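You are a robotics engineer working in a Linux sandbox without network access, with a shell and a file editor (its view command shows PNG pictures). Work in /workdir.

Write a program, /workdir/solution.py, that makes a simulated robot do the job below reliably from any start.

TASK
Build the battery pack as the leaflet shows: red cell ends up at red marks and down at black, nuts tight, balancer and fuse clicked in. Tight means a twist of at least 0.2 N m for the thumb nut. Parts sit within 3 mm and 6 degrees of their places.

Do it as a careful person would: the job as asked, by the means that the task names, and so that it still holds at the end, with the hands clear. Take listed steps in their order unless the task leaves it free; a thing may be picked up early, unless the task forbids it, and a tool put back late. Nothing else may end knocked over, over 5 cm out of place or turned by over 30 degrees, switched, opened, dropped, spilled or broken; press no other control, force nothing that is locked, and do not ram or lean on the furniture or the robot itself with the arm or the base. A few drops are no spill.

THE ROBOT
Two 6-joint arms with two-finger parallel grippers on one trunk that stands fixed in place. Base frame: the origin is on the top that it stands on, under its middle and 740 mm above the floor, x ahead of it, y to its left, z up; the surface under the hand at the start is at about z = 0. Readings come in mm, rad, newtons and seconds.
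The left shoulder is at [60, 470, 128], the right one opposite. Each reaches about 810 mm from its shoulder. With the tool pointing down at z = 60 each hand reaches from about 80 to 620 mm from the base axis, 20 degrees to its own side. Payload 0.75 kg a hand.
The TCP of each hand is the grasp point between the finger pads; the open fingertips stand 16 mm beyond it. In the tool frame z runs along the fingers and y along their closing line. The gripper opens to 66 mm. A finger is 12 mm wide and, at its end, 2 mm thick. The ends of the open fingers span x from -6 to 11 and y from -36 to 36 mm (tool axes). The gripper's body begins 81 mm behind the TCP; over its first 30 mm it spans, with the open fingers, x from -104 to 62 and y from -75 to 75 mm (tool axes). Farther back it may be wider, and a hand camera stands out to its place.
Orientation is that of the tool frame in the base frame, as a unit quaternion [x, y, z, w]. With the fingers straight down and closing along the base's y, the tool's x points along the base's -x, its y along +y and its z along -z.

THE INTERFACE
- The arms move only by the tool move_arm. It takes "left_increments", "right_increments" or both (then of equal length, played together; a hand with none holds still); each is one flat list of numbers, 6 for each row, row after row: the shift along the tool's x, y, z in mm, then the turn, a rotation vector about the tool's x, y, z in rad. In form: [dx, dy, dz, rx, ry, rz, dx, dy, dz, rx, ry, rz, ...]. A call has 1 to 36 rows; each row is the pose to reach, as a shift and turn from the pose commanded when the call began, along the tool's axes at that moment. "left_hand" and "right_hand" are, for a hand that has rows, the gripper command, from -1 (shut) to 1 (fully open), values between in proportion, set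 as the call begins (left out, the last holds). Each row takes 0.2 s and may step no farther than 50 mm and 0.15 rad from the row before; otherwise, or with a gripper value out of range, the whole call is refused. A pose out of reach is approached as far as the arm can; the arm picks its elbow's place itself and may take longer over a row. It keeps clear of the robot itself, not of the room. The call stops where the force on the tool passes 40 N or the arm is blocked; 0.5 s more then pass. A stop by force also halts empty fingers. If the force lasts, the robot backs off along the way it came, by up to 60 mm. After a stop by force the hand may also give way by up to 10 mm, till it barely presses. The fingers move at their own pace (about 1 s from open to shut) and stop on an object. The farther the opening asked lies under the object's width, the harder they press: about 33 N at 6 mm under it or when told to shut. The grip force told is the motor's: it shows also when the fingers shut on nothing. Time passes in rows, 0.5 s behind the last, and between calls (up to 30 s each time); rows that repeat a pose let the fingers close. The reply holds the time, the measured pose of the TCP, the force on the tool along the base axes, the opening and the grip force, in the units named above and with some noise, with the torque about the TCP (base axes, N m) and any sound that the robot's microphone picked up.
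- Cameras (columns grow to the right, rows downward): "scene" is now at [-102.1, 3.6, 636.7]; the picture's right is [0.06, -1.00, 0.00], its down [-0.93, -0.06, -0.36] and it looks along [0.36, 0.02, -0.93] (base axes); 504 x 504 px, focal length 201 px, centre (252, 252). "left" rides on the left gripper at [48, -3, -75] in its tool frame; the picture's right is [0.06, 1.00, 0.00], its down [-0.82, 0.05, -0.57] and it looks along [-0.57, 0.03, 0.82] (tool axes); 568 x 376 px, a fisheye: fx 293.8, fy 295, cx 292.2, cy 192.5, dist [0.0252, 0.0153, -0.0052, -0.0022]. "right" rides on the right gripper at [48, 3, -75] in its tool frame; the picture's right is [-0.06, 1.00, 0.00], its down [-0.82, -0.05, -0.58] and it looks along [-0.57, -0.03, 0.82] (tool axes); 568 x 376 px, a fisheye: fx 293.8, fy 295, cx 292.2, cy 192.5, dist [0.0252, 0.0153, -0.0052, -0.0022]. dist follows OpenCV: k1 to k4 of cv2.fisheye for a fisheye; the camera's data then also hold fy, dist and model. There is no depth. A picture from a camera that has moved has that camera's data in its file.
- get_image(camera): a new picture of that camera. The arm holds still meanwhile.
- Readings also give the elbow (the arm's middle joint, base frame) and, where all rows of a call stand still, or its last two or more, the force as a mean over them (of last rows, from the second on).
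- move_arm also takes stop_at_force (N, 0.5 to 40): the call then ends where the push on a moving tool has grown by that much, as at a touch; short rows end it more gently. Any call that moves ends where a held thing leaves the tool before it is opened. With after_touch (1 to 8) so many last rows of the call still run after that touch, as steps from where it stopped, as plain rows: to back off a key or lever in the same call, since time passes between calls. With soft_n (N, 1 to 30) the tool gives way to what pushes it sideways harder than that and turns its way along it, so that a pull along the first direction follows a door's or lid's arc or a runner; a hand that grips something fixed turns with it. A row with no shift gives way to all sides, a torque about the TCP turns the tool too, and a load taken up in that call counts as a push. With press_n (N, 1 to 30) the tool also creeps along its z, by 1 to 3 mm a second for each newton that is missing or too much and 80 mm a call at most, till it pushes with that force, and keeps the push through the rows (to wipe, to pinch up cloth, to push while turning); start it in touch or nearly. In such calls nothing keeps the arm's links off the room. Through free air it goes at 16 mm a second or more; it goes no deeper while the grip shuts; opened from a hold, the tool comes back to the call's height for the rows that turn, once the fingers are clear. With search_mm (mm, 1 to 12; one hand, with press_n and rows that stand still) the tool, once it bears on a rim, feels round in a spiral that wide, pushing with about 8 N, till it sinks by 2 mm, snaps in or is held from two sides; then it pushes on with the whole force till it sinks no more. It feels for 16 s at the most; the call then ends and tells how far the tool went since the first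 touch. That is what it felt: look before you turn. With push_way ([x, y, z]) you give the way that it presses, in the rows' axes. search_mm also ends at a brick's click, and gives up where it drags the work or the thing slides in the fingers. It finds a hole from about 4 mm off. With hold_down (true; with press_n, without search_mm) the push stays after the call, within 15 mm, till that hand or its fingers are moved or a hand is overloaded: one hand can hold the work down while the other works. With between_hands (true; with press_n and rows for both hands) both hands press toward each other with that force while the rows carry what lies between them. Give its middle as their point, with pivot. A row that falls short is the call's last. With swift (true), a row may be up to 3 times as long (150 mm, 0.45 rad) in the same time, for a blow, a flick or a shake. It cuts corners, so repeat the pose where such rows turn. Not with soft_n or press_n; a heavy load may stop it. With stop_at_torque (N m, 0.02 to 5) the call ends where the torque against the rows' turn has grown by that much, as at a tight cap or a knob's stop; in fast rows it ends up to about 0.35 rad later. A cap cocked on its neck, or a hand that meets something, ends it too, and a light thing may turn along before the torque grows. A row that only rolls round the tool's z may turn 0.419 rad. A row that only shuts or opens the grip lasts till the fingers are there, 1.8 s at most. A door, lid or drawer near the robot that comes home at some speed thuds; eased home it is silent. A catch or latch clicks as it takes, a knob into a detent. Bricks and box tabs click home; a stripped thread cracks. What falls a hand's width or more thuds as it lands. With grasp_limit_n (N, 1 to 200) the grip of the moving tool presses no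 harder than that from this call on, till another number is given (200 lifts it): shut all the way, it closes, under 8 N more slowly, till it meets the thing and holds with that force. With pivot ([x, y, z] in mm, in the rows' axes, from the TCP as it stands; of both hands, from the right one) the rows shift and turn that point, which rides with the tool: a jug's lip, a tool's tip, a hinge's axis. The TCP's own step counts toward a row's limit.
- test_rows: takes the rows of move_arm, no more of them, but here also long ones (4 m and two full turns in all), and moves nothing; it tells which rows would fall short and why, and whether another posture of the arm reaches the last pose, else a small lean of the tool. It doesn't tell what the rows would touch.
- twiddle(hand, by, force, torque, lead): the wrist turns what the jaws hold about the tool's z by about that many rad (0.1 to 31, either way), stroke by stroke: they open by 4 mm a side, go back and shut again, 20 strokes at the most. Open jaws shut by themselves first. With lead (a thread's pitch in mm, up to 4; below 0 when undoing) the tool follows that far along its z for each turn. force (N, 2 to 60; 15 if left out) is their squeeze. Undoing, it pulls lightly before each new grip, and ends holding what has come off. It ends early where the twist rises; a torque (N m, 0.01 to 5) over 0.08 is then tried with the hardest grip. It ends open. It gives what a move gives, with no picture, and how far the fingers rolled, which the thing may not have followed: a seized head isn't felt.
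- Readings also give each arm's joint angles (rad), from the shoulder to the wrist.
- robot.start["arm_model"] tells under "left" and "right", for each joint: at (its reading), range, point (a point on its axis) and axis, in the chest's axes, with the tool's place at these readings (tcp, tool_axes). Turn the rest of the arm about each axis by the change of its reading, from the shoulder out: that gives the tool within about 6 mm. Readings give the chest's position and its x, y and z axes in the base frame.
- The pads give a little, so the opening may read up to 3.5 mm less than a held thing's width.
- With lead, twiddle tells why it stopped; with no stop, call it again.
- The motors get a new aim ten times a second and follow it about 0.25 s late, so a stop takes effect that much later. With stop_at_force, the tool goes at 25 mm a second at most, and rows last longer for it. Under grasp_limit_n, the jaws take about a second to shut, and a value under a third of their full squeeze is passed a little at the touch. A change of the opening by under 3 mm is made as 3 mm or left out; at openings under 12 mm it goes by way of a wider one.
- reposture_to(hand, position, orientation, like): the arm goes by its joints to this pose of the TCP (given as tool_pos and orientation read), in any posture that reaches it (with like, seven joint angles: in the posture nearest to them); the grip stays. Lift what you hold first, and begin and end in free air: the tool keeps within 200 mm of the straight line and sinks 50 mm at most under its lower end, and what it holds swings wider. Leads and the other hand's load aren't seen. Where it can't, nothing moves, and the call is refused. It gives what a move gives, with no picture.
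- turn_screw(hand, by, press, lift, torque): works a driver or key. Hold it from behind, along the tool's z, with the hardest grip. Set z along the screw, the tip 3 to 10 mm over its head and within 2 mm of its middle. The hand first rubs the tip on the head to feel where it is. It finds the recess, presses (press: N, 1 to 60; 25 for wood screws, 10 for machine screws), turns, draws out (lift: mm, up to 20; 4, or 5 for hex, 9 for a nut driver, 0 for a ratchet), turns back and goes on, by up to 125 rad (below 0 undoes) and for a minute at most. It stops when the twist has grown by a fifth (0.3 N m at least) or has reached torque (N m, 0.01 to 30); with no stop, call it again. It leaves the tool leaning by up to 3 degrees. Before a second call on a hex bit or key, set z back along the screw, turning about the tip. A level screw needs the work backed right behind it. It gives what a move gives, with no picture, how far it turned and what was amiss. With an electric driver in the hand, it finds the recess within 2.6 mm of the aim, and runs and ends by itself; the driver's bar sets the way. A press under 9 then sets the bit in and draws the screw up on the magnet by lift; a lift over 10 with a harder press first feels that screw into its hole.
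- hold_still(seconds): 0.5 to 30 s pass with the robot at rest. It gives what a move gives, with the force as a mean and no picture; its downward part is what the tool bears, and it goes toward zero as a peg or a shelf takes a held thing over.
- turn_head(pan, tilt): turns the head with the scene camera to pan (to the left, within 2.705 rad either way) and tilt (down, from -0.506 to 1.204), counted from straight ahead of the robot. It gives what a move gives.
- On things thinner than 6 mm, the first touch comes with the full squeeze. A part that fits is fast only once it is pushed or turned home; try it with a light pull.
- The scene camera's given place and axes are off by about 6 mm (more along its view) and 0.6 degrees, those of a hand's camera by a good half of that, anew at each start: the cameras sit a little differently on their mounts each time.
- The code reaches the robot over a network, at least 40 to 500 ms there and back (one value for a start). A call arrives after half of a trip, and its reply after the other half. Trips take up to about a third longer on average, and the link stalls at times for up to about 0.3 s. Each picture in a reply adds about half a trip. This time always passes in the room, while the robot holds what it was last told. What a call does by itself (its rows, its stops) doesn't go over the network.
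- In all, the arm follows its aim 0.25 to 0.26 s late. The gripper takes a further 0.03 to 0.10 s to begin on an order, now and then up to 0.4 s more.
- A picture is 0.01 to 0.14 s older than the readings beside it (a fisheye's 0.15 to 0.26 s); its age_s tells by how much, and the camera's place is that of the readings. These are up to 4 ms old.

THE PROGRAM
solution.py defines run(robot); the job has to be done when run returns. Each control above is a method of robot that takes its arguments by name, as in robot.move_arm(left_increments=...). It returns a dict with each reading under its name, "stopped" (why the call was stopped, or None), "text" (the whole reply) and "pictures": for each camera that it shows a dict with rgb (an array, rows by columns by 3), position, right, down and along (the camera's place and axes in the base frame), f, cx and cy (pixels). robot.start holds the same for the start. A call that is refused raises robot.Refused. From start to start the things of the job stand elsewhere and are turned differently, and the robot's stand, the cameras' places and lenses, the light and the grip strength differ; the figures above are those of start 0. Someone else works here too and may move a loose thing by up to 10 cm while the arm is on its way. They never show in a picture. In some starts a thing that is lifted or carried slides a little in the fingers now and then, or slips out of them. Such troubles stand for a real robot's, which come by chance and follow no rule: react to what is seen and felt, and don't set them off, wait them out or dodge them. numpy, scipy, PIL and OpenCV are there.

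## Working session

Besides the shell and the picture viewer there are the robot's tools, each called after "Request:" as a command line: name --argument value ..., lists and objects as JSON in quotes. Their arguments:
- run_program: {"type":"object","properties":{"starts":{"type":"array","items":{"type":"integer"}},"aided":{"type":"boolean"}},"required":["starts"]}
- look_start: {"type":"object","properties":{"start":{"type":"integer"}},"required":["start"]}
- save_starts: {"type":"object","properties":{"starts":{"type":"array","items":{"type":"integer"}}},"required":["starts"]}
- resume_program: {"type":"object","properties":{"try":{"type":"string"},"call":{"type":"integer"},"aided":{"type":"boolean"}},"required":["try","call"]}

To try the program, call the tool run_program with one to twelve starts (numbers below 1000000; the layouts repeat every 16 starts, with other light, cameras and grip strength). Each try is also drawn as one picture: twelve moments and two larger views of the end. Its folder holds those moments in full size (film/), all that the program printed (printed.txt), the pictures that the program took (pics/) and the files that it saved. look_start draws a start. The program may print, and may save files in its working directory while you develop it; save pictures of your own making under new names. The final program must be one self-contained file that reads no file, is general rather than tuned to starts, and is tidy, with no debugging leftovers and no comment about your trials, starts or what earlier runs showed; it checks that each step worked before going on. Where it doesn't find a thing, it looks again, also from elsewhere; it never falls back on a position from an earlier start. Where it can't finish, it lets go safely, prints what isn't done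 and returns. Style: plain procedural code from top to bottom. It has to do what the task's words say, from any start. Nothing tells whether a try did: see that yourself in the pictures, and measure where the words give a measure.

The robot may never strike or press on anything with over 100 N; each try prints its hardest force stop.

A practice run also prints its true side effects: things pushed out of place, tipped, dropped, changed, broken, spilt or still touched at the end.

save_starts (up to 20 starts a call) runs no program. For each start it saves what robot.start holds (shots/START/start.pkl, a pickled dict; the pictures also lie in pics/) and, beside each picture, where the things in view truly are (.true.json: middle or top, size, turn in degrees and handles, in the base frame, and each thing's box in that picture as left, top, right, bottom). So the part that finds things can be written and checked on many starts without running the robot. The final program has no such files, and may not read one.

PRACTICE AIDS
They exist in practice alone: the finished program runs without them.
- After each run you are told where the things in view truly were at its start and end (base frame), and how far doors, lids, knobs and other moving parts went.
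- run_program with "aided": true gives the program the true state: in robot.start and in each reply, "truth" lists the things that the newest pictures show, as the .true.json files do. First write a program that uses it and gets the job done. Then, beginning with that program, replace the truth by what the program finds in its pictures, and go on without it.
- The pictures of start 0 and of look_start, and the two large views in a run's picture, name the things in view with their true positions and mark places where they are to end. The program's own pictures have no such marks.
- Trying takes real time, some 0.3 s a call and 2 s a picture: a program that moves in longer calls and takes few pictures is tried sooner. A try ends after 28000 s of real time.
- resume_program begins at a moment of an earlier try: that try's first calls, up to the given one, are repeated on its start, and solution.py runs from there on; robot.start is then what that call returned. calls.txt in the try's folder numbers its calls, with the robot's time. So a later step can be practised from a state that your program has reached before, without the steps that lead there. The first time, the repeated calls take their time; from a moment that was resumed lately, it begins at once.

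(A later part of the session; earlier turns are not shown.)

```bash
cd /workdir; cat src/d_motion.py src/e_plan.py
```

```text
# ---------------------------------------------------------------- the arms

JOINTS = [0, 1, 3, 4, 5, 6]
DEAD_BAND = np.array([5, 11, 7, 3, 2, 5]) / 1000


def arm_from(model, chest):
    tool = pose(model["tcp"])
    tool[:3, :3] = Rotation.from_matrix(np.transpose(model["tool_axes"])).as_matrix()
    return SimpleNamespace(at=np.array(model["at"])[JOINTS], limits=np.array(model["range"])[JOINTS].T,
                           points=apply(chest, model["point"])[JOINTS], tool=chest @ tool,
                           axes=unit(np.array(model["axis"])[JOINTS] @ chest[:3, :3].T))


def forward(hand, joints):
    """The tool's pose at these joint angles, and its Jacobian."""
    arm, T, axes, points = S.arm[hand], np.eye(4), [], []
    for axis, point, angle in zip(arm.axes, arm.points, joints - arm.at):
        axes.append(T[:3, :3] @ axis)
        points.append(apply(T, point))
        turn = pose(turn=axis * angle)
        T = T @ shifted(turn, point - apply(turn, point))
    T = T @ arm.tool
    return T, np.c_[np.cross(axes, T[:3, 3] - points), axes].T


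def backward(hand, goal, joints):
    """Joint angles, from those given, that bring the tool to a pose."""
    scale = np.array([1, 1, 1, 200, 200, 200])
    for _ in range(40):
        T, J = forward(hand, joints)
        error, J = apart(T, goal) * scale, J * scale[:, None]
        if abs(error).max() < 0.01:
            break
        step = np.linalg.solve(J.T @ J + 9 * np.eye(6), J.T @ error)
        joints = np.clip(joints + step * min(1, 0.4 / abs(step).max()), *S.arm[hand].limits)
    return joints


def note(reply):
    """Keeps the readings of a reply."""
    S.reply = reply
    S.heard += str(reply.get("heard", ""))
    for hand in HANDS:
        T = pose(reply[hand + "_tool_pos"], Rotation.from_quat(reply[hand + "_orientation"]).as_rotvec())
        S.gap[hand] = reply[hand + "_finger_gap"]
        S.joints[hand] = backward(hand, T, np.array(reply[hand + "_joint angles"])[JOINTS])
    return reply["stopped"]


def true_pose(hand, joints):
    return forward(hand, joints + S.pose[hand])[0]


def joints_for(hand, goal, near):
    """Joint angles at which the hand truly has a pose."""
    return backward(hand, goal, near + S.pose[hand]) - S.pose[hand]


def load_of(hand):
    return next((name for name in THINGS if S.carrier[name] == hand), None)


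def check_loads():
    for hand in HANDS:
        name = load_of(hand)
        if name and (S.gap[hand] < 5 or f"({hand} hand): the held thing left" in (S.reply["stopped"] or "")):
            carry(name, None)
            raise Setback(f"the {name} slipped out", name)


def retrust(hand, trust):
    """Friction keeps a joint a dead band behind its last aim, so the readings tell what is commanded;
    trust is their weight against the aim that was sent."""
    S.aim[hand] = S.aim[hand] + trust * (S.joints[hand] + DEAD_BAND * S.slack[hand] - S.aim[hand])


def send(hand, aims, trust, **options):
    """One call whose rows are these joint aims."""
    start = inverse(forward(hand, S.aim[hand])[0])
    rows = [apart(np.eye(4), start @ forward(hand, aim)[0]) for aim in aims]
    stopped = note(S.robot.move_arm(**{hand + "_increments": np.round(rows, 5).ravel().tolist()}, **options))
    S.aim[hand] = aims[-1]
    retrust(hand, 1 if stopped else trust)
    check_loads()
    if stopped and "stop_at_torque" not in options:
        raise Setback(stopped)
    return stopped


def play(hand, path, touching=False, **options):
    """Moves through joint angles, one set a row, leading each joint by its dead band."""
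    joints, slack, aims, slacks = S.joints[hand], S.slack[hand], [S.aim[hand]], [S.slack[hand]]
    for following in path + path[-1:]:
        moves = abs(following - joints) > 0.0015
        joints, slack = np.where(moves, following, joints), np.where(moves, np.sign(following - joints), slack)
        last, aim = aims[-1], joints + DEAD_BAND * slack
        step = apart(forward(hand, last)[0], forward(hand, aim)[0])
        count = int(max(np.linalg.norm(step[:3]) / 44, np.linalg.norm(step[3:]) / 0.13)) + 1
        aims += [last + (aim - last) * (i + 1) / count for i in range(count)]
        slacks += [slack] * count
    trust = 0.0 if touching else 1.0 if np.ptp(aims, axis=0).max() > 0.1 else 0.4
    for i in range(1, len(aims), 36):
        S.slack[hand] = slacks[i:i + 36][-1]
        send(hand, aims[i:i + 36], trust, **options)


def line(hand, joints, goal, pace=35):
    """Joint angles along a straight line from those given to a pose, so many mm apart."""
    start, path = true_pose(hand, joints), [joints]
    step = apart(start, goal)
    count = int(max(np.linalg.norm(step[:3]) / pace, np.linalg.norm(step[3:]) / 0.1)) + 1
    for i in range(count):
        path.append(joints_for(hand, between(start, goal, (i + 1) / count), path[-1]))
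    return path[1:]


def go(hand, goal, pace=35, **options):
    play(hand, line(hand, S.joints[hand], goal, pace), **options)


def reach(hand, goal, pace=6, within=2.0):
    """Goes to a pose, and makes up for what the soft joints leave over."""
    for _ in range(3):
        if np.linalg.norm(apart(place(hand), goal) * (1, 1, 1, 50, 50, 50)) > within:
            go(hand, goal, pace)


def roll(hand, angle, pace=0.4, **options):
    """Rolls the wrist to an angle and moves no other joint."""
    count = int(abs(angle - S.aim[hand][5]) / pace) + 1
    return send(hand, np.linspace(S.aim[hand], np.r_[S.aim[hand][:5], angle], count + 1)[1:], 0, **options)


def feel_down(hand, force):
    """Feels round with what the hand holds till it sinks, and pushes it on with a force. Tells whether it sank."""
    stopped = note(S.robot.move_arm(**{hand + "_increments": [0.0] * 12}, press_n=force, search_mm=4,
                                    push_way=(-UP @ place(hand)[:3, :3]).tolist()))
    S.aim[hand], S.slack[hand] = S.joints[hand], np.zeros(6)
    check_loads()
    return bool(stopped)


def swing(hand, start, end):
    """Joint angles from one set to another, with the tool kept on a straight line that bends round the mast."""
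    a, b = (forward(hand, joints)[0][:3, 3] for joints in (start, end))
    least = min(200, np.hypot(*a[:2]), np.hypot(*b[:2]))
    count = int(max(np.linalg.norm(b - a) / 32, abs(end - start)[[0, 3, 4, 5]].sum() / 0.12, abs(end - start).max() / 0.1)) + 1
    path = []
    for share in np.arange(1, count + 1) / count:
        joints = start + share * (end - start)
        T, point = forward(hand, joints)[0], a + share * (b - a)
        T[:3, 3] = np.r_[point[:2] * max(1, least / np.hypot(*point[:2])), point[2]]
        path.append(backward(hand, T, joints))
    return path


def set_grip(hand, gap, **options):
    """Opens or shuts the fingers to a gap in mm."""
    return note(S.robot.move_arm(**{hand + "_increments": [0.0] * 12}, **opening(hand, gap), **options))


def opening(hand, gap):
    return {hand + "_hand": min(gap / 33 - 1, 1)}


def downward(point, yaw, lean=0.0):
    """The hand pointing down, its camera toward -x at yaw 0, leaning so that the fingers point away from the camera."""
    return flat(*point, yaw) @ pose(turn=(0, np.pi - lean, 0))


def bearing(hand, point):
    way = point - S.arm[hand].points[0]
    return np.arctan2(way[1], way[0])


def wrist_at(T):
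    return apply(T, (0, 0, -200))


def stretch(hand, T):
    return np.linalg.norm(wrist_at(T) - S.arm[hand].points[1])


def arm_angles(hand, wrist):
    """The arm's heading, the upper arm's dip and the elbow's bend that bring the wrist to a point."""
    shoulder, elbow, _, own_wrist = S.arm[hand].points[1:5]
    upper, fore, way = (np.linalg.norm(b - a) for a, b in ((shoulder, elbow), (elbow, own_wrist), (shoulder, wrist)))
    lift, bend = np.arccos(np.clip([(upper ** 2 + way ** 2 - fore ** 2) / (2 * upper * way),
                                    (way ** 2 - upper ** 2 - fore ** 2) / (2 * upper * fore)], -1, 1))
    return np.array([bearing(hand, wrist), -lift - np.arcsin((wrist - shoulder)[2] / way), bend])


def posture(hand, goal):
    """Joint angles for a pose, with the elbow up and the wrist bent the way it is for a downward tool."""
    arm, joints = S.arm[hand], np.zeros(6)
    change = arm_angles(hand, wrist_at(goal)) - arm_angles(hand, arm.points[4])
    joints[:3] = arm.at[:3] + change * (arm.axes[0, 2], 1, 1)
    T, J = forward(hand, joints)
    z, axes = goal[:3, 2] @ T[:3, :3], J[3:, 3:].T @ T[:3, :3]
    joints[3:5] = np.arctan2(z[1], z[0]) * axes[0, 2], np.arctan2(np.hypot(z[0], z[1]), z[2])
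    joints[5] = turn_of(inverse(forward(hand, joints)[0]) @ goal)[2] * axes[2, 2]
    return joints


# ---------------------------------------------------------------- choosing hands and grips

PAD = np.array([2.2, 0, 11])
CLEAR_HEIGHT, LONGEST_STRETCH, NUT_WAIST = 130, 596, 8.5
LEANS, ACROSS = (0, 12, -12, 24, -24, 36, -36, 48, -48), 90 * DEG


def pinch(width, height, yaw=ACROSS, side=np.eye(4), offset=0.0, leans=LEANS, price=0.0):
    """A place to pinch a part: how wide it is there, and the pose of the pads' middle on it."""
    return SimpleNamespace(width=width, leans=leans, price=price,
                           pads=flat(0, 0, height) @ side @ downward((0, 0, 0), yaw) @ pose((offset, 0, 0)))


def spare(width, height, side, yaw=0.0, out=0.0):
    """A pinch for a part that has fallen over, or that passes between the hands."""
    return pinch(width, height, yaw, side @ pose(out * UP), leans=(0, 24, -24), price=5)


PINCHES = {
    "cell": [pinch(21, 55), pinch(21, 15, side=OVER), spare(21, 18, SIDE), spare(21, 52, SIDE)],
    "frame": [pinch(32.3, 6.8)],
    "bar": [pinch(32.2, 6.8)],
    "link": [pinch(16, 8.5), pinch(23.6, 9.3, yaw=0, price=2), spare(43.5, 1.3, OVER), spare(16, 4, OVER, ACROSS),
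             spare(43.5, 1.3, SIDE), spare(23.6, 9, SIDE), spare(13.7, 7.1, SIDE, ACROSS)],
    "nut": [pinch(25.8, NUT_WAIST, offset=PAD[0], leans=(0,)), spare(25.8, 7, OVER), spare(25.8, 9, SIDE)],
    "balancer": [pinch(14, 31), pinch(44, 31, yaw=0), pinch(14, 31, offset=9, price=2), pinch(14, 31, offset=-9, price=2),
                 spare(44, 19, OVER), spare(14, 19, OVER, ACROSS), spare(44, 19, SIDE, out=1)],
    "fuse": [pinch(12, 23), pinch(29, 23, yaw=0), spare(29, 18, OVER), spare(12, 18, OVER, ACROSS),
             spare(29, 18, SIDE, out=1.5)],
}


def other(hand):
    return HANDS[1 - HANDS.index(hand)]


def alike_turns(name):
    """The turns about its own z that leave a part looking the same."""
    count = 24 if kind_of(name) in ("cell", "nut") else 2
    return [flat(0, 0, 0, 2 * np.pi * i / count) for i in range(count)]


def grips_of(name):
    """All ways to hold a part, the plainest first."""
    grips = []
    for p in PINCHES[kind_of(name)]:
        for lean in np.array(p.leans) * DEG:
            shallower = max(0, 5.3 * (np.cos(lean) - 1) + 5 * abs(np.sin(lean)))
            grips.append(SimpleNamespace(width=p.width, price=p.price + abs(lean) / (12 * DEG),
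                                         hand=p.pads @ pose((0, 0, -shallower), (0, lean, 0)) @ pose(-PAD)))
    return sorted(grips, key=lambda grip: grip.price)


def clearance(T, gap, but):
    """The room between a hand at this pose and the table and all things but one."""
    boxes = hand_boxes(gap)
    corners = apply(T, corners_of(boxes))
    room = corners[:, 2].min()
    for name in known():
        form, at = form_of(name), place(name)
        if name != but and room_between(form["boxes"], apply(inverse(at), T[None, :3, 3])) < 200:
            margin = 25 * (name == "leaflet")
            room = min(room, room_between(boxes, apply(inverse(T) @ at, form["edges"][::4, :3])) - margin,
                       room_between(form["boxes"], apply(inverse(at), corners)) - margin)
    return room


def span(name, T):
    """The lowest and the highest z of a thing at a pose."""
    z = apply(T, corners_of(form_of(name)["boxes"]))[:, 2]
    return z.min(), z.max()


def overhead(T, name, part=None):
    """A pose of the hand raised till it, and a part that rides with it, clear all that stands on the table."""
    lowest = apply(T, corners_of(hand_boxes(30)))[:, 2].min()
    if name:
        lowest = min(lowest, span(name, T @ S.pose[name] if part is None else part)[0])
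    return shifted(T, max(0, CLEAR_HEIGHT - lowest) * UP)


def strain(hand, T):
    """How awkward a pose is for the arm; infinite if it is out of reach."""
    if stretch(hand, T) > LONGEST_STRETCH:
        return np.inf
    joints = posture(hand, T)
    if (joints < S.arm[hand].limits[0] + 0.1).any() or (joints > S.arm[hand].limits[1] - 0.1).any():
        return np.inf
    return (max(0, stretch(hand, T) - 560) / 15 + 0.5 * abs(joints[3]) + 10 * max(0, 0.35 - abs(joints[4]))
            + 0.15 * joints[5] ** 2)


def best_turn(hand, name, part, hold, gap, turn_price=0.0):
    """Of the alike turns of a part at a pose, the one that suits a hand which holds it so, and its price."""
    options = []
    for turn in alike_turns(name):
        T = part @ turn @ hold
        if T[2, 2] < -0.6 and stretch(hand, overhead(T, name, part)) < LONGEST_STRETCH:
            turned = np.linalg.norm(turn_of(inverse(place(name)) @ part @ turn))
            options.append((strain(hand, T) + turn_price * turned, part @ turn))
    best = (np.inf, None)
    for price, turned in sorted(options, key=lambda option: option[0]):
        if price < best[0] and clearance(turned @ hold, gap, name) > 0.3:
            price += 0.3 * max(0, 5 - clearance(shifted(turned @ hold, 5 * UP), gap, name))
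            best = min(best, (price, turned), key=lambda option: option[0])
    return best


def best_approach(hand, name, grip):
    """The price of coming at a lying part for a grip, its turn, and how wide the fingers can be open for that."""
    for spare_room in (16, 10, 6):
        price, part = best_turn(hand, name, place(name), grip.hand, grip.width + spare_room)
        if price < np.inf:
            break
    return price + (16 - spare_room) / 2, part, grip.width + spare_room


def grip_on(name):
    """How a part is held now."""
    return SimpleNamespace(width=S.gap[S.carrier[name]], hand=inverse(S.pose[name]))


def meeting(giver, name, held, grip):
    """Where a hand that holds a part in one grip can offer it to the other hand for another:
    the price, and the poses of both hands."""
    taker, best = other(giver), (np.inf, None, None)
    across = unit((S.arm[taker].points[0] - S.arm[giver].points[0]))
    giving, taking = hand_boxes(held.width), hand_boxes(grip.width + 16)
    for turn in alike_turns(name)[::max(1, len(alike_turns(name)) // 4)]:
        G = inverse(held.hand) @ turn @ grip.hand
        if min(room_between(giving, apply(G, corners_of(taking))), room_between(taking, apply(inverse(G), corners_of(giving)))) < 3:
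            continue
        level = pose(turn=Rotation.align_vectors([across], [unit(UP - G[:3, 2])])[0].as_rotvec())
        for roll in np.arange(12) * np.pi / 6:
            T = pose(turn=roll * across) @ level
            T = shifted(T, (210, 0, 240) - apply(T, G[:3, 3] / 2))
            price = strain(giver, T) + strain(taker, T @ G) + 3 * (T[2, 2] + (T @ G)[2, 2])
            best = min(best, (price, T, T @ G), key=lambda option: option[0])
    return best


def cheapest(options):
    return [option[1:] for option in sorted(options, key=lambda option: option[0]) if option[0] < np.inf]


def plan(name, seat):
    """The hands and grips that hold a part in turn, from where it is to its seat; none if it can't be done."""
    holder, goal = S.carrier[name], place("base") @ seat
    picks, places, direct = [], [], [(np.inf, None)]
    if holder in HANDS:
        held = SimpleNamespace(hand=holder, grip=grip_on(name))
        picks.append((0, held))
        if best_turn(holder, name, goal, held.grip.hand, held.grip.width + 6)[0] < np.inf:
            return [held]
    for grip in grips_of(name):
        for hand in HANDS if grip.price <= min(price for price, _ in direct) else ():
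            way = SimpleNamespace(hand=hand, grip=grip)
            places.append((grip.price + best_turn(hand, name, goal, grip.hand, grip.width + 6)[0], way))
            if holder not in HANDS:
                price, way.part, way.gap = best_approach(hand, name, grip)
                picks.append((grip.price + price, way))
                direct.append((price + places[-1][0], way))
    pairs = cheapest([(a + b, first, last) for a, first in picks for b, last in places])

    def can_pass(giver, taker):
        return giver.hand != taker.hand and meeting(giver.hand, name, giver.grip, taker.grip)[0] < np.inf

    detours = ((first, way, last) for first, last in pairs[:12] for _, way in places)
    for ways in itertools.chain(cheapest(direct), pairs, detours):
        if all(map(can_pass, ways, ways[1:])):
            return ways
    return None
```

```bash
cd /workdir; cat src/f_job.py
```

```text
# ---------------------------------------------------------------- getting about

def travel(hand, goal, **options):
    """Goes up, across and down to a pose."""
    load = load_of(hand)
    start, above = (overhead(T, load) for T in (place(hand), goal))
    end = joints_for(hand, above, posture(hand, above))
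    path = line(hand, S.joints[hand], start)
    path += path[-1:] + swing(hand, path[-1], end)
    path += path[-1:] + line(hand, end, goal)
    play(hand, path, **options)


def park(hand):
    """Takes a hand out of the middle."""
    side = np.sign(S.arm[hand].points[0, 1])
    if side * place(hand)[1, 3] < 300 or place(hand)[2, 3] < CLEAR_HEIGHT:
        travel(hand, downward((230, side * 380, 200), 0))


def view_from_above(point, height=300, yaw=0.0):
    """Takes a picture with the nearer hand from over a point, or from as near to that as it reaches."""
    hand = min(HANDS, key=lambda hand: np.linalg.norm(point - S.arm[hand].points[0]) + 200 * bool(load_of(hand)))
    T = downward((0, 0, 0), yaw, -17 * DEG)
    T = shifted(T, np.r_[point[:2], height] - apply(T, S.pose[hand + " camera"][:3, 3]))
    while stretch(hand, T) > 570 or np.hypot(*T[:2, 3]) < 170:
        T = shifted(T, 10 * unit((200, S.arm[hand].points[0, 1], T[2, 3]) - T[:3, 3]))
    if np.linalg.norm((place(other(hand)) - T)[:2, 3]) < 300:
        park(other(hand))
    travel(hand, T, **({} if load_of(hand) else opening(hand, 66)))
    return take_view(hand)


# ---------------------------------------------------------------- finding things

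TABLE_SPOTS = grid(flat(160, 0, 0), 216, 480, 12)
LARGE = ("base", "parts tray", "cell tray")


def rests_of(name, near=0.0):
    """The poses in which a thing stands the way it was laid out, within an eighth of a turn of a yaw."""
    if name == "leaflet":
        return [flat(0, 0, 0, yaw * DEG) @ pose(turn=(0, -60 * DEG, 0)) for yaw in range(-18, 19, 6)]
    return [flat(0, 0, 0, near + yaw * DEG) for yaw in range(-45, 46, 9)]


def see_cells(view):
    """Tells for each cell in the tray which end is up."""
    for cell, hole in zip(CELLS, TRAY_HOLES):
        ways, scores = (flat(*hole, 5), flat(*hole, 75) @ OVER), []
        for T in ways:
            put(cell, T, "cell tray", 0)
            points, colours = patch(view, cell, known())
            scores.append(likeness(view, apply(relative(view["camera"], cell), points)[None], colours)[0])
        put(cell, ways[np.argmax(scores)], "cell tray", doubt(1, 0.3, 1, 1))
    for cell in CELLS:
        see(view, cell)


def view_of(name):
    """A picture from above in which a large thing is seen."""
    for attempt in range(2):
        if attempt or name not in known():
            seek(name)
        view = view_from_above(place(name)[:3, 3], 320, wrap(yaw_of(place(name)), np.pi))
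        if see(view, name, least=0.6):
            return view
    raise Setback(f"the {name} can't be made out", name)


def survey():
    """Finds all things: the large ones from the head, then the small ones from over their trays."""
    for hand in HANDS:
        if not calibrate(hand, S.robot.start["pictures"][hand]):
            park(hand)
            calibrate(hand, S.robot.get_image(camera=hand)["pictures"][hand])
    for cell, hole in zip(CELLS, TRAY_HOLES):
        put(cell, flat(*hole, 5), "cell tray", doubt(1, 0.3, 1, 1))
    view = make_view("scene", S.robot.start["pictures"]["scene"])
    for name in ("bar", "parts tray", "base", "cell tray", "frame"):
        find(view, name, rests_of(name), TABLE_SPOTS, least=0.5)
    find(view, "leaflet", rests_of("leaflet"), grid(flat(380, 0, 0), 100, 260, 15), least=0.5)
    for name, at in HOLDERS.items():
        put(name, flat(*at, 10), "parts tray", doubt(2, 0.5, 1, 1))
    view = view_of("parts tray")
    for name in ("base", "bar", "balancer", "fuse"):
        see(view, name)
    T = place("parts tray")
    for name in LINKS + NUTS:
        find(view, name, rests_of(name, yaw_of(T))[2::3], grid(T @ pose((0, 0, 8)), 66, 102, 6), "parts tray", least=0.5)
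    view = view_of("cell tray")
    for name in ("base", "frame"):
        see(view, name)
    see_cells(view)
    for name in THINGS:
        if name not in known() + ["leaflet"]:
            seek(name)
    view_of("base")


def falls_of(name):
    """All poses in which a part may come to rest on a level top, with its middle over the origin."""
    form, rests = form_of(name), []
    for attitude in (np.eye(4), OVER, SIDE):
        corners = apply(attitude, corners_of(form["boxes"]))
        rest = shifted(attitude, -np.r_[(corners.min(0) + corners.max(0))[:2] / 2, corners[:, 2].min()])
        yaws = range(0, 360, 15) if attitude is SIDE else [0] if kind_of(name) in ("cell", "nut") else range(0, 180, 9)
        rests += [flat(0, 0, 0, yaw * DEG) @ rest for yaw in yaws]
    return rests


def find_fallen(view, name, near):
    """Looks round a point for a part that lies in any way on a level top."""
    spots = grid(flat(*near[:2], 0), 126, 126, 6)
    for least in (0.75, 0.55):
        for carrier, top in (("bar", 10), ("frame", 10), ("cell tray", 24), ("base", 8.5), ("parts tray", 8), (None, 0)):
            there = spots[covers(carrier, spots)] if carrier else spots
            if len(there) and find(view, name, falls_of(name), there + (place(carrier)[2, 3] + top) * UP, carrier, least=least):
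                return True
    return False


def lookouts(last):
    """Points to look down at: where a thing was last, and from there on all over the table."""
    points = [point for point in grid(flat(240, 0, 0), 180, 450, 180) if np.linalg.norm(point) > 150]
    return sorted(points + [last[:3, 3] * (1, 1, 0)], key=lambda point: np.linalg.norm((point - last[:3, 3])[:2]))


def look_down_at(point, height):
    """A picture from above, with the large things in it sighted."""
    view = view_from_above(point, height)
    for name in LARGE:
        if name in known() and np.linalg.norm((middle_of(name) - point)[:2]) < 220:
            see(view, name)
    return view


def is_at(name, carrier, T):
    """Looks whether a part has a pose on a carrier, which may itself have been moved."""
    point = (place(carrier) @ T)[:3, 3]
    view = look_down_at(point, point[2] + 220)
    if carrier in LARGE and not see(view, carrier):
        seek(carrier)
        view_of(carrier)
        point = (place(carrier) @ T)[:3, 3]
        view = look_down_at(point, point[2] + 220)
    put(name, T, carrier, doubt(3, 0.5, 2, 5))
    if not see(view, name, least=0.45 if name in NUTS else 0.55):
        put(name, NOWHERE, None, 0)
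    return name in known()


def seek_large(name, last):
    """Looks for a large thing from the head, and then from over the table."""
    rests = rests_of(name, yaw_of(last))
    for hand in HANDS:
        park(hand)
    if find(take_view("scene"), name, rests, TABLE_SPOTS, least=0.5):
        return True
    rests += rests_of(name, yaw_of(last) + np.pi / 2)
    return any(find(look_down_at(point, 340), name, rests, TABLE_SPOTS, least=0.75) for point in lookouts(last))


def seek_small(name, last):
    """Looks for a small part from over the table. What is found counts only if a second picture shows it too."""
    put(name, NOWHERE, None, 0)
    return any(find_fallen(look_down_at(point, 290), name, point) and is_at(name, S.carrier[name], S.pose[name])
               for point in lookouts(last))


def seek(name):
    """Looks for a thing that isn't where it was thought to be, and first where it has lately been."""
    last, haunts = place(name if name in known() else "parts tray"), S.haunts[name]
    near = [(carrier, T) for carrier, T in haunts.items()
            if name not in known() or np.linalg.norm((place(carrier) @ T - last)[:2, 3]) < 80]
    S.haunts[name] = {}
    if not (any(is_at(name, *haunt) for haunt in near) or (seek_large if name in LARGE + LONG_PARTS else seek_small)(name, last)):
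        S.haunts[name] = haunts
        raise Setback(f"the {name} isn't found")
    if name in LONG_PARTS:
        loosen(name, doubt(0, 5, 2, 0))


# ---------------------------------------------------------------- taking and handing over

def see_pack(view):
    return any([see(view, part) for part in ("base", "frame", "bar") if part == "base" or part in S.built])


def look_at(hand, name):
    """Sights a thing and what it stands on. After setbacks, a poorer sight of it will do."""
    view = take_view(hand)
    if S.carrier[name] == "base":
        see_pack(view)
    elif S.carrier[name]:
        see(view, S.carrier[name])
    return see(view, name, least=(0.38 if name in NUTS else 0.5) - 0.03 * S.setbacks)


def settle_in_fingers(name, side, turn):
    """A held thing may have slid between the pads, or turned about them."""
    A = np.eye(6)
    A[:3, 3:] = np.cross(np.eye(3), S.pose[name][:3, 3] - PAD).T
    loosen(name, A @ np.diag(np.array([side, 0.1 * side, side, 0.15 * turn * DEG, turn * DEG, 0.15 * turn * DEG]) ** 2) @ A.T)


def shut_on(hand, name, grip):
    """Shuts the fingers; they draw the thing to their middle."""
    gap = S.gap[hand]
    set_grip(hand, 0)
    if not grip.width - 4.5 < S.gap[hand] < grip.width + 2:
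        set_grip(hand, gap)
        raise Setback(f"the fingers missed the {name}", name)
    T = relative(hand, name)
    nearest = min((inverse(turn @ grip.hand) for turn in alike_turns(name)), key=lambda M: np.linalg.norm(apart(M, T)[3:]))
    step = apart(pose(PAD), T @ inverse(nearest) @ pose(PAD)) * (1, 0, 1, 0, 1, 0)
    put(name, moved(pose(PAD), step) @ pose(-PAD) @ nearest, hand, doubt(0.4, 0.4, 0.4, 0.4))
    settle_in_fingers(name, 1, 2)


def take_up(name, way):
    hand, grip = way.hand, way.grip
    hold = inverse(place(name)) @ way.part @ grip.hand
    depth = span(name, place(name))[1] - apply(way.part @ grip.hand, TIP)[2] + 6
    S.haunts[name][S.carrier[name]] = S.pose[name]
    park(other(hand))
    heights = [depth + 130] * (name in LONG_PARTS) + [depth + 40, depth]
    travel(hand, shifted(place(name) @ hold, heights[0] * UP), **opening(hand, way.gap))
    for height in heights[1:] + [depth]:
        if not look_at(hand, name):
            raise Setback(f"the {name} isn't where it was", name)
        go(hand, shifted(place(name) @ hold, height * UP), pace=15)
    reach(hand, place(name) @ hold)
    S.haunts[name][S.carrier[name]] = S.pose[name]
    shut_on(hand, name, grip)
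    go(hand, shifted(place(hand), 25 * UP), pace=8)


def hand_over(name, way):
    giver, taker = other(way.hand), way.hand
    _, offer, take = meeting(giver, name, grip_on(name), way.grip)
    hold = inverse(offer @ S.pose[name]) @ take
    travel(giver, offer)
    settle_in_fingers(name, 2, 4)
    see(take_view(giver), name)
    travel(taker, place(name) @ hold @ pose((0, 0, -70)), **opening(taker, 60))
    try:
        for back in (30, 0, 0):
            if not see(take_view(taker), name, least=0.4) and back:
                raise Setback(f"the {name} isn't seen in the other hand")
            go(taker, place(name) @ hold @ pose((0, 0, -back)), pace=10)
        shut_on(taker, name, way.grip)
        set_grip(giver, 50)
    finally:
        empty = other(S.carrier[name])
        go(empty, place(empty) @ pose((0, 0, -70)), pace=15)
        park(empty)


def fetch(name, seat):
    """Gets a part into a hand that can put it in its seat, and returns that hand."""
    for _ in range(4):
        ways = plan(name, seat)
        if not ways:
            raise Setback(f"no grip gets the {name} to its place", name)
        if S.carrier[name] not in HANDS:
            take_up(name, ways[0])
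        elif len(ways) == 1:
            return ways[0].hand
        else:
            hand_over(name, ways[1])
    raise Setback(f"the {name} doesn't come to hand")


# ---------------------------------------------------------------- placing

# For each kind: the height over its seat at which it first meets the pack, and how well it is lined up before.
ENTRY = {"cell": (18, 1.2), "frame": (43.5, 0.7), "link": (10, 0.6), "bar": (16.5, 0.7), "nut": (1.5, 0.6),
         "balancer": (10, 0.6), "fuse": (10, 0.6)}


def aim(hand, name, seat, lift):
    """The hand's pose that has the held part so far over its seat."""
    return shifted(place("base") @ seat, lift * UP) @ inverse(S.pose[name])


def offsets(name, seat, T=None):
    """Where the lower corners of a part (at a pose) are, from where they belong."""
    corners = corners_of(form_of(name)["boxes"][:1])
    corners = corners[apply(seat, corners)[:, 2] < apply(seat, corners)[:, 2].mean()]
    return apply(inverse(place("base")) @ (place(name) if T is None else T), corners) - apply(seat, corners)


def line_up(hand, name, seat, lift, within):
    """Sets the joints so that the shoulder alone can lower the part to a height over its seat; the others
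    then stay where friction holds them. Returns the joint angles for that height."""
    wanted = joints_for(hand, aim(hand, name, seat, lift), S.joints[hand])
    shoulder = np.eye(6)[1]
    raised = wanted + shoulder * 6 / forward(hand, wanted)[1][2, 1]
    for attempt in range(12):
        play(hand, [raised])
        lowered = np.where(shoulder, wanted, S.joints[hand])
        miss = np.linalg.norm(offsets(name, seat, true_pose(hand, lowered) @ S.pose[name])[:, :2], axis=1).max()
        if miss < within * (1 + 0.1 * attempt):
            break
    return lowered


def lower(hand, name, seat):
    """Lines a part up and lowers it, stage by stage, into its seat or till it stays behind."""
    entry, within = ENTRY[kind_of(name)]
    height = entry - 1
    lowered = line_up(hand, name, seat, height, within)
    for trust in (0, 1, 1):
        if offsets(name, seat)[:, 2].mean() > height + 3.5 * trust:
            retrust(hand, trust)
            play(hand, list(np.linspace(S.joints[hand], lowered, 4)[1:]), touching=True)
    while height > -2 and offsets(name, seat)[:, 2].mean() < height + 6:
        height = max(height - 10, -2)
        go(hand, aim(hand, name, seat, height), pace=4, touching=True)


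def push_home(hand):
    """Feels a module into its slot and pushes it on, ever harder, till it snaps in."""
    if "snap" not in S.heard and feel_down(hand, 16):
        for force in (23, 30):
            if "snap" not in S.heard:
                feel_down(hand, force)


def look_at_work(hand, name, side=0.3, turn=0.5):
    """Sights the pack and the held part in one picture. Tells whether the pack is seen."""
    view = take_view(hand)
    seen = see_pack(view)
    settle_in_fingers(name, side, turn)
    if not see(view, name, least=0.55):
        settle_in_fingers(name, 2, 4)
        see(view, name, least=0.4)
    return seen


def bring_over(hand, name, seat):
    """Brings a held part to just over its seat, by way of a pose from which it doesn't hide the pack."""
    entry = ENTRY[kind_of(name)][0]
    aside = unit(np.cross(UP, place("base")[:3, 3] - S.arm[hand].points[0])) * np.sign(S.arm[hand].points[0, 1])
    park(other(hand))
    if name in LONG_PARTS:
        travel(hand, shifted(aim(hand, name, seat, entry + 30), 45 * aside))
        look_at_work(hand, name, 2, 4)
        go(hand, aim(hand, name, seat, entry + 25), pace=15)
    else:
        travel(hand, aim(hand, name, seat, entry + 30))
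    if not look_at_work(hand, name, 2, 4):
        raise Setback("the pack isn't where it was", "base")
    go(hand, aim(hand, name, seat, entry + 6), pace=10)
    look_at_work(hand, name)


def insert(hand, name, seat):
    """Puts a held part in its seat, and goes on holding it."""
    seat = inverse(place("base")) @ best_turn(hand, name, place("base") @ seat, inverse(S.pose[name]), S.gap[hand] + 6,
                                              turn_price=len(alike_turns(name)) == 2)[1]
    for _ in range(4):
        bring_over(hand, name, seat)
        S.heard, S.haunts[name]["base"] = "", seat
        lower(hand, name, seat)
        if name in HOLDERS:
            push_home(hand)
        look_at_work(hand, name, 1, 3)
        off = offsets(name, seat)
        if "snap" in S.heard if name in HOLDERS else off[:, 2].max() < 5 and abs(off.mean(0)[:2]).max() < 3:
            return seat
        go(hand, shifted(place(hand), (ENTRY[kind_of(name)][0] + 8 - off[:, 2].min()) * UP), pace=8)
    raise Setback(f"the {name} doesn't go in")


def let_go(hand, name, seat):
    """Opens the fingers, draws them off and looks whether the part has stayed."""
    put(name, seat, "base", doubt(0.5, 1, 0.5, 0.3) if name in LONG_PARTS else doubt(0.8, 1.2, 1.5, 1.5))
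    set_grip(hand, S.gap[hand] + 10)
    go(hand, shifted(place(hand), 45 * UP), pace=12)
    if not look_at(hand, name):
        raise Setback(f"the {name} isn't seen in its place", name)


def is_seated(name, seat):
    steps = [apart(seat @ turn, relative("base", name)) for turn in alike_turns(name)]
    step = min(steps, key=lambda step: np.linalg.norm(step[3:]))
    return np.linalg.norm(step[:3]) < 3.5 and np.linalg.norm(step[3:]) < 9 * DEG


def free_spots():
    spots = TABLE_SPOTS[(np.linalg.norm(TABLE_SPOTS, axis=1) > 130) & (TABLE_SPOTS[:, 0] > 20)]
    for name in known():
        if S.carrier[name] not in HANDS:
            spots = spots[~covers(name, spots, 35)]
    return spots


def relay_seat(name):
    """A place to stand a part where both hands reach it: on the bar if that is on, or else on the table."""
    grip = grips_of(name)[0]
    on_bar = [apply(place("base"), (ROW, y, ON_BAR)) for y in range(-60, 61, 20) if "bar" in S.built]
    for spot in sorted([*on_bar, *free_spots()], key=lambda spot: abs(spot[1]) - 2 * spot[2])[:150]:
        T = flat(*spot, np.pi / 2)
        if all(best_turn(hand, name, T, grip.hand, grip.width + 16)[0] < 4 for hand in HANDS):
            return inverse(place("base")) @ T
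    return None


def bring(name, seat):
    """Puts a part in its seat. Returns the hand, which still holds it, and the seat as the part is turned."""
    relay = None if name in HOLDERS or plan(name, seat) else relay_seat(name)
    if relay is not None:
        hand = fetch(name, relay)
        let_go(hand, name, insert(hand, name, relay))
    hand = fetch(name, seat)
    return hand, insert(hand, name, seat)


def build_in(name, seat):
    if not is_seated(name, seat):
        hand, seat = bring(name, seat)
        let_go(hand, name, seat)
    S.built[name] = seat


# ---------------------------------------------------------------- the nuts

PITCH, STROKE, TIGHT = 1.0, 2.8, 0.2
ON_STUD, ON_BAR = 115, 109


def clockwise(hand):
    """The way that the wrist's joint goes to do up a screw."""
    return np.sign(S.arm[hand].axes[5] @ S.arm[hand].tool[:3, 2])


def nut_grip(nut, yaw, lift=0.0):
    return downward(apply(place(nut), (0, 0, NUT_WAIST + PAD[2] + lift)), yaw)


def set_height(nut, height):
    put(nut, flat(*S.pose[nut][:2, 3], np.clip(height, ON_BAR, ON_STUD)), "base", doubt(0.3, 0.5, 0.2, 0.1))


def seen_height(view, nut):
    """How high a nut stands on its stud, by where the picture shows its dark bore."""
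    heights = np.arange(ON_BAR - 3, ON_STUD + 3, 0.25)
    rings = [circle_points(*S.pose[nut][:2, 3], radius, 12.3)[:, :3] + heights[:, None, None] * UP for radius in (4.6, 2.2)]
    outer, inner = (np.log(pick_up(view["image"], to_pixels(view, apply(relative(view["camera"], "base"), ring))) + 5)
                    for ring in rings)
    contrast = outer.mean((1, 2)) - inner.mean((1, 2))
    if contrast.max() < 0.35:
        raise Setback(f"the {nut} isn't on its stud", nut)
    return heights[contrast.argmax()]


def sight_pack(hand):
    view = take_view(hand)
    if not see_pack(view):
        raise Setback("the pack isn't where it was", "base")
    return view


def go_to_nut(nut):
    """Brings the nearer hand, open, round a nut on its stud, and returns that hand."""
    hand = min(HANDS, key=lambda hand: stretch(hand, nut_grip(nut, 0)))
    yaw = bearing(hand, place(nut)[:3, 3])
    park(other(hand))
    travel(hand, nut_grip(nut, yaw, 45), **opening(hand, 42))
    sight_pack(hand)
    go(hand, nut_grip(nut, yaw, 15), pace=10)
    height = seen_height(sight_pack(hand), nut)
    set_height(nut, np.clip(S.pose[nut][2, 3], height - 2.5, height + 2.5))
    reach(hand, nut_grip(nut, yaw))
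    return hand


def leave_nut(hand):
    set_grip(hand, 42)
    go(hand, shifted(place(hand), 45 * UP), pace=12)


def room_to_turn(hand):
    return STROKE - clockwise(hand) * S.aim[hand][5]


def grip_nut(hand, nut, room):
    """Opens the hand, rolls it back if it has less room to turn than that, and grips the nut anew.
    The wrist takes up its friction first, so that whatever twist then grows is the nut's."""
    set_grip(hand, 42)
    if room_to_turn(hand) < room:
        roll(hand, -clockwise(hand) * STROKE)
    reach(hand, nut_grip(nut, yaw_of(place(hand)) + np.pi), within=2.5)
    roll(hand, S.aim[hand][5] + 0.04 * clockwise(hand))
    S.friction[hand].append(S.reply[hand + "_wrist_torque"][2])
    set_grip(hand, 0)


def turn_nut(hand, nut, angle, pace, twist):
    """Turns the gripped nut by an angle, or as far as the wrist goes. Tells whether the twist grew so far."""
    before, stopped = S.joints[hand][5], None
    if 22.5 < S.gap[hand] < 28:
        stopped = roll(hand, S.aim[hand][5] + clockwise(hand) * min(angle, room_to_turn(hand)), pace, stop_at_torque=twist)
    if not 22.5 < S.gap[hand] < 28:
        leave_nut(hand)
        raise Setback(f"the fingers are off the {nut}")
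    set_height(nut, S.pose[nut][2, 3] - abs(S.joints[hand][5] - before) / (2 * np.pi) * PITCH)
    return bool(stopped)


def screw_on(nut, seat):
    """Starts a nut on its stud, under a light push, and runs it down to just over the bar."""
    off = (relative("base", nut) - seat)[:3, 3]
    if S.carrier[nut] not in HANDS and np.linalg.norm(off) < 12:
        put(nut, shifted(seat, min(off[2], 0) * UP), "base", 0)
        hand = go_to_nut(nut)
    else:
        hand, _ = bring(nut, seat)
        go(hand, aim(hand, nut, seat, -6), pace=4, touching=True)
        put(nut, seat, "base", 0)
        turn_nut(hand, nut, 2 * np.pi, 0.3, 0.45)
    for _ in range(12):
        to_go = max(0.1, (S.pose[nut][2, 3] - ON_BAR - 0.4) / PITCH * 2 * np.pi)
        grip_nut(hand, nut, to_go)
        stopped = turn_nut(hand, nut, to_go, 0.4, 0.15)
        if S.pose[nut][2, 3] < ON_BAR + (3 if stopped else 0.5):
            S.built[nut] = S.pose[nut]
            return leave_nut(hand)
    leave_nut(hand)
    raise Setback(f"the {nut} doesn't run down")


def turn_till_tight(hand, nut):
    """Turns a nut on in short steps till the twist has stopped the wrist twice, or has long been felt.
    A stop goes by the twist's growth in one step, so a step after any strain begins from a new grip."""
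    strained, stops, bites = True, 0, 0
    for _ in range(60):
        if strained or room_to_turn(hand) < 0.35:
            grip_nut(hand, nut, 2.0)
            gripped_at = place(hand)[:2, 3]
        stopped = turn_nut(hand, nut, 0.35, 0.07, TIGHT)
        bit = S.reply[hand + "_wrist_torque"][2] - np.mean(S.friction[hand]) > TIGHT
        strained = stopped or bit or np.linalg.norm(place(hand)[:2, 3] - gripped_at) > 2.5
        stops, bites = stops + stopped, bites + bit
        if stops == 2 or bites == 8:
            return True
    return False


def tighten(nut):
    """Does a nut up till it is tight, and then a little more."""
    put(nut, S.built[nut], "base", 0)
    hand = go_to_nut(nut)
    tight = turn_till_tight(hand, nut)
    for _ in range(4 * tight):
        grip_nut(hand, nut, 2.0)
        if turn_nut(hand, nut, 0.35, 0.07, 1.7 * TIGHT):
            break
    leave_nut(hand)
    if not tight:
        raise Setback(f"the {nut} doesn't come tight")


# ---------------------------------------------------------------- the job

STEPS = ([("cell", flat(ROW, y, 15)) for y in HOLES[::2]] + [("cell", flat(ROW, y, 85) @ OVER) for y in HOLES[1::2]]
         + [("frame", flat(ROW, 0, 72))] + [("link", flat(ROW, y, 85)) for y in PEGS] + [("bar", flat(ROW, 0, 99))]
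         + [("nut", flat(ROW, y, ON_STUD)) for y in STUDS] + [("tight nuts", None)]
         + [("balancer", flat(SOCKET_ROW, 55, 14)), ("fuse", flat(SOCKET_ROW, -55, 14))])


def next_part(kind, seat):
    """Of the loose parts of a kind, the nearest one that stands the right way up, if any does."""
    loose = [name for name in THINGS if kind_of(name) == kind and name not in S.built]
    return min(loose, key=lambda name: np.linalg.norm(middle_of(name) - middle_of("base")) - 1000 * place(name)[2, 2] * seat[2, 2])


def free_hands():
    """Opens fingers that have shut on what they don't carry."""
    for hand in HANDS:
        if not load_of(hand) and S.gap[hand] > 5 and S.reply[hand + "_grasp_force"] > 5:
            set_grip(hand, S.gap[hand] + 14)


def persist(action, *arguments):
    """Does something; after a setback, looks for what was lost and goes at it again.
    Repeated setbacks may come from wrongly judged joints, so those are then judged anew."""
    lost = None
    for S.setbacks in range(8):
        try:
            free_hands()
            for hand in HANDS if S.setbacks in (2, 5) else ():
                forget_offsets(hand)
            if lost and S.carrier[lost] not in HANDS:
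                seek(lost)
            return action(*arguments)
        except (Setback, S.robot.Refused) as setback:
            print(f"Setback: {setback}")
            why, lost = str(setback), getattr(setback, "lost", None)
    raise Setback(why)


def do_step(kind, seat):
    if kind == "tight nuts":
        for nut in NUTS:
            persist(tighten, nut)
    else:
        persist(screw_on if kind == "nut" else build_in, next_part(kind, seat), seat)


def clear_hands():
    """Sets down on the table whatever is still held, and takes both hands away."""
    for hand in HANDS:
        name = load_of(hand)
        if name:
            spot = min(free_spots(), key=lambda spot: np.linalg.norm(spot - S.arm[hand].points[0] - (200, 0, 0)))
            T = downward(spot, 0)
            travel(hand, shifted(T, (1 - min(span(name, T @ S.pose[name])[0], -TIP[2])) * UP))
            carry(name, None)
            set_grip(hand, 66)
        park(hand)


def inspect():
    """Looks the pack over from above, and returns the parts on top that aren't in their places."""
    view = view_of("base")
    return [name for name in ("bar", "balancer", "fuse") if not (see(view, name) and is_seated(name, S.built[name]))]


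def run(robot):
    begin(robot)
    steps = list(STEPS)
    try:
        persist(survey)
        while steps:
            do_step(*steps[0])
            steps.pop(0)
        amiss = persist(inspect)
        print("Not seen in place: " + ", ".join(amiss) if amiss else "The pack is built.")
    except Setback as setback:
        print(f"Stopped: {setback}. Not done: " + (", ".join(kind for kind, _ in steps) or "the last look"))
    try:
        persist(clear_hands)
    except Setback as setback:
        print(f"The hands aren't clear: {setback}")
```

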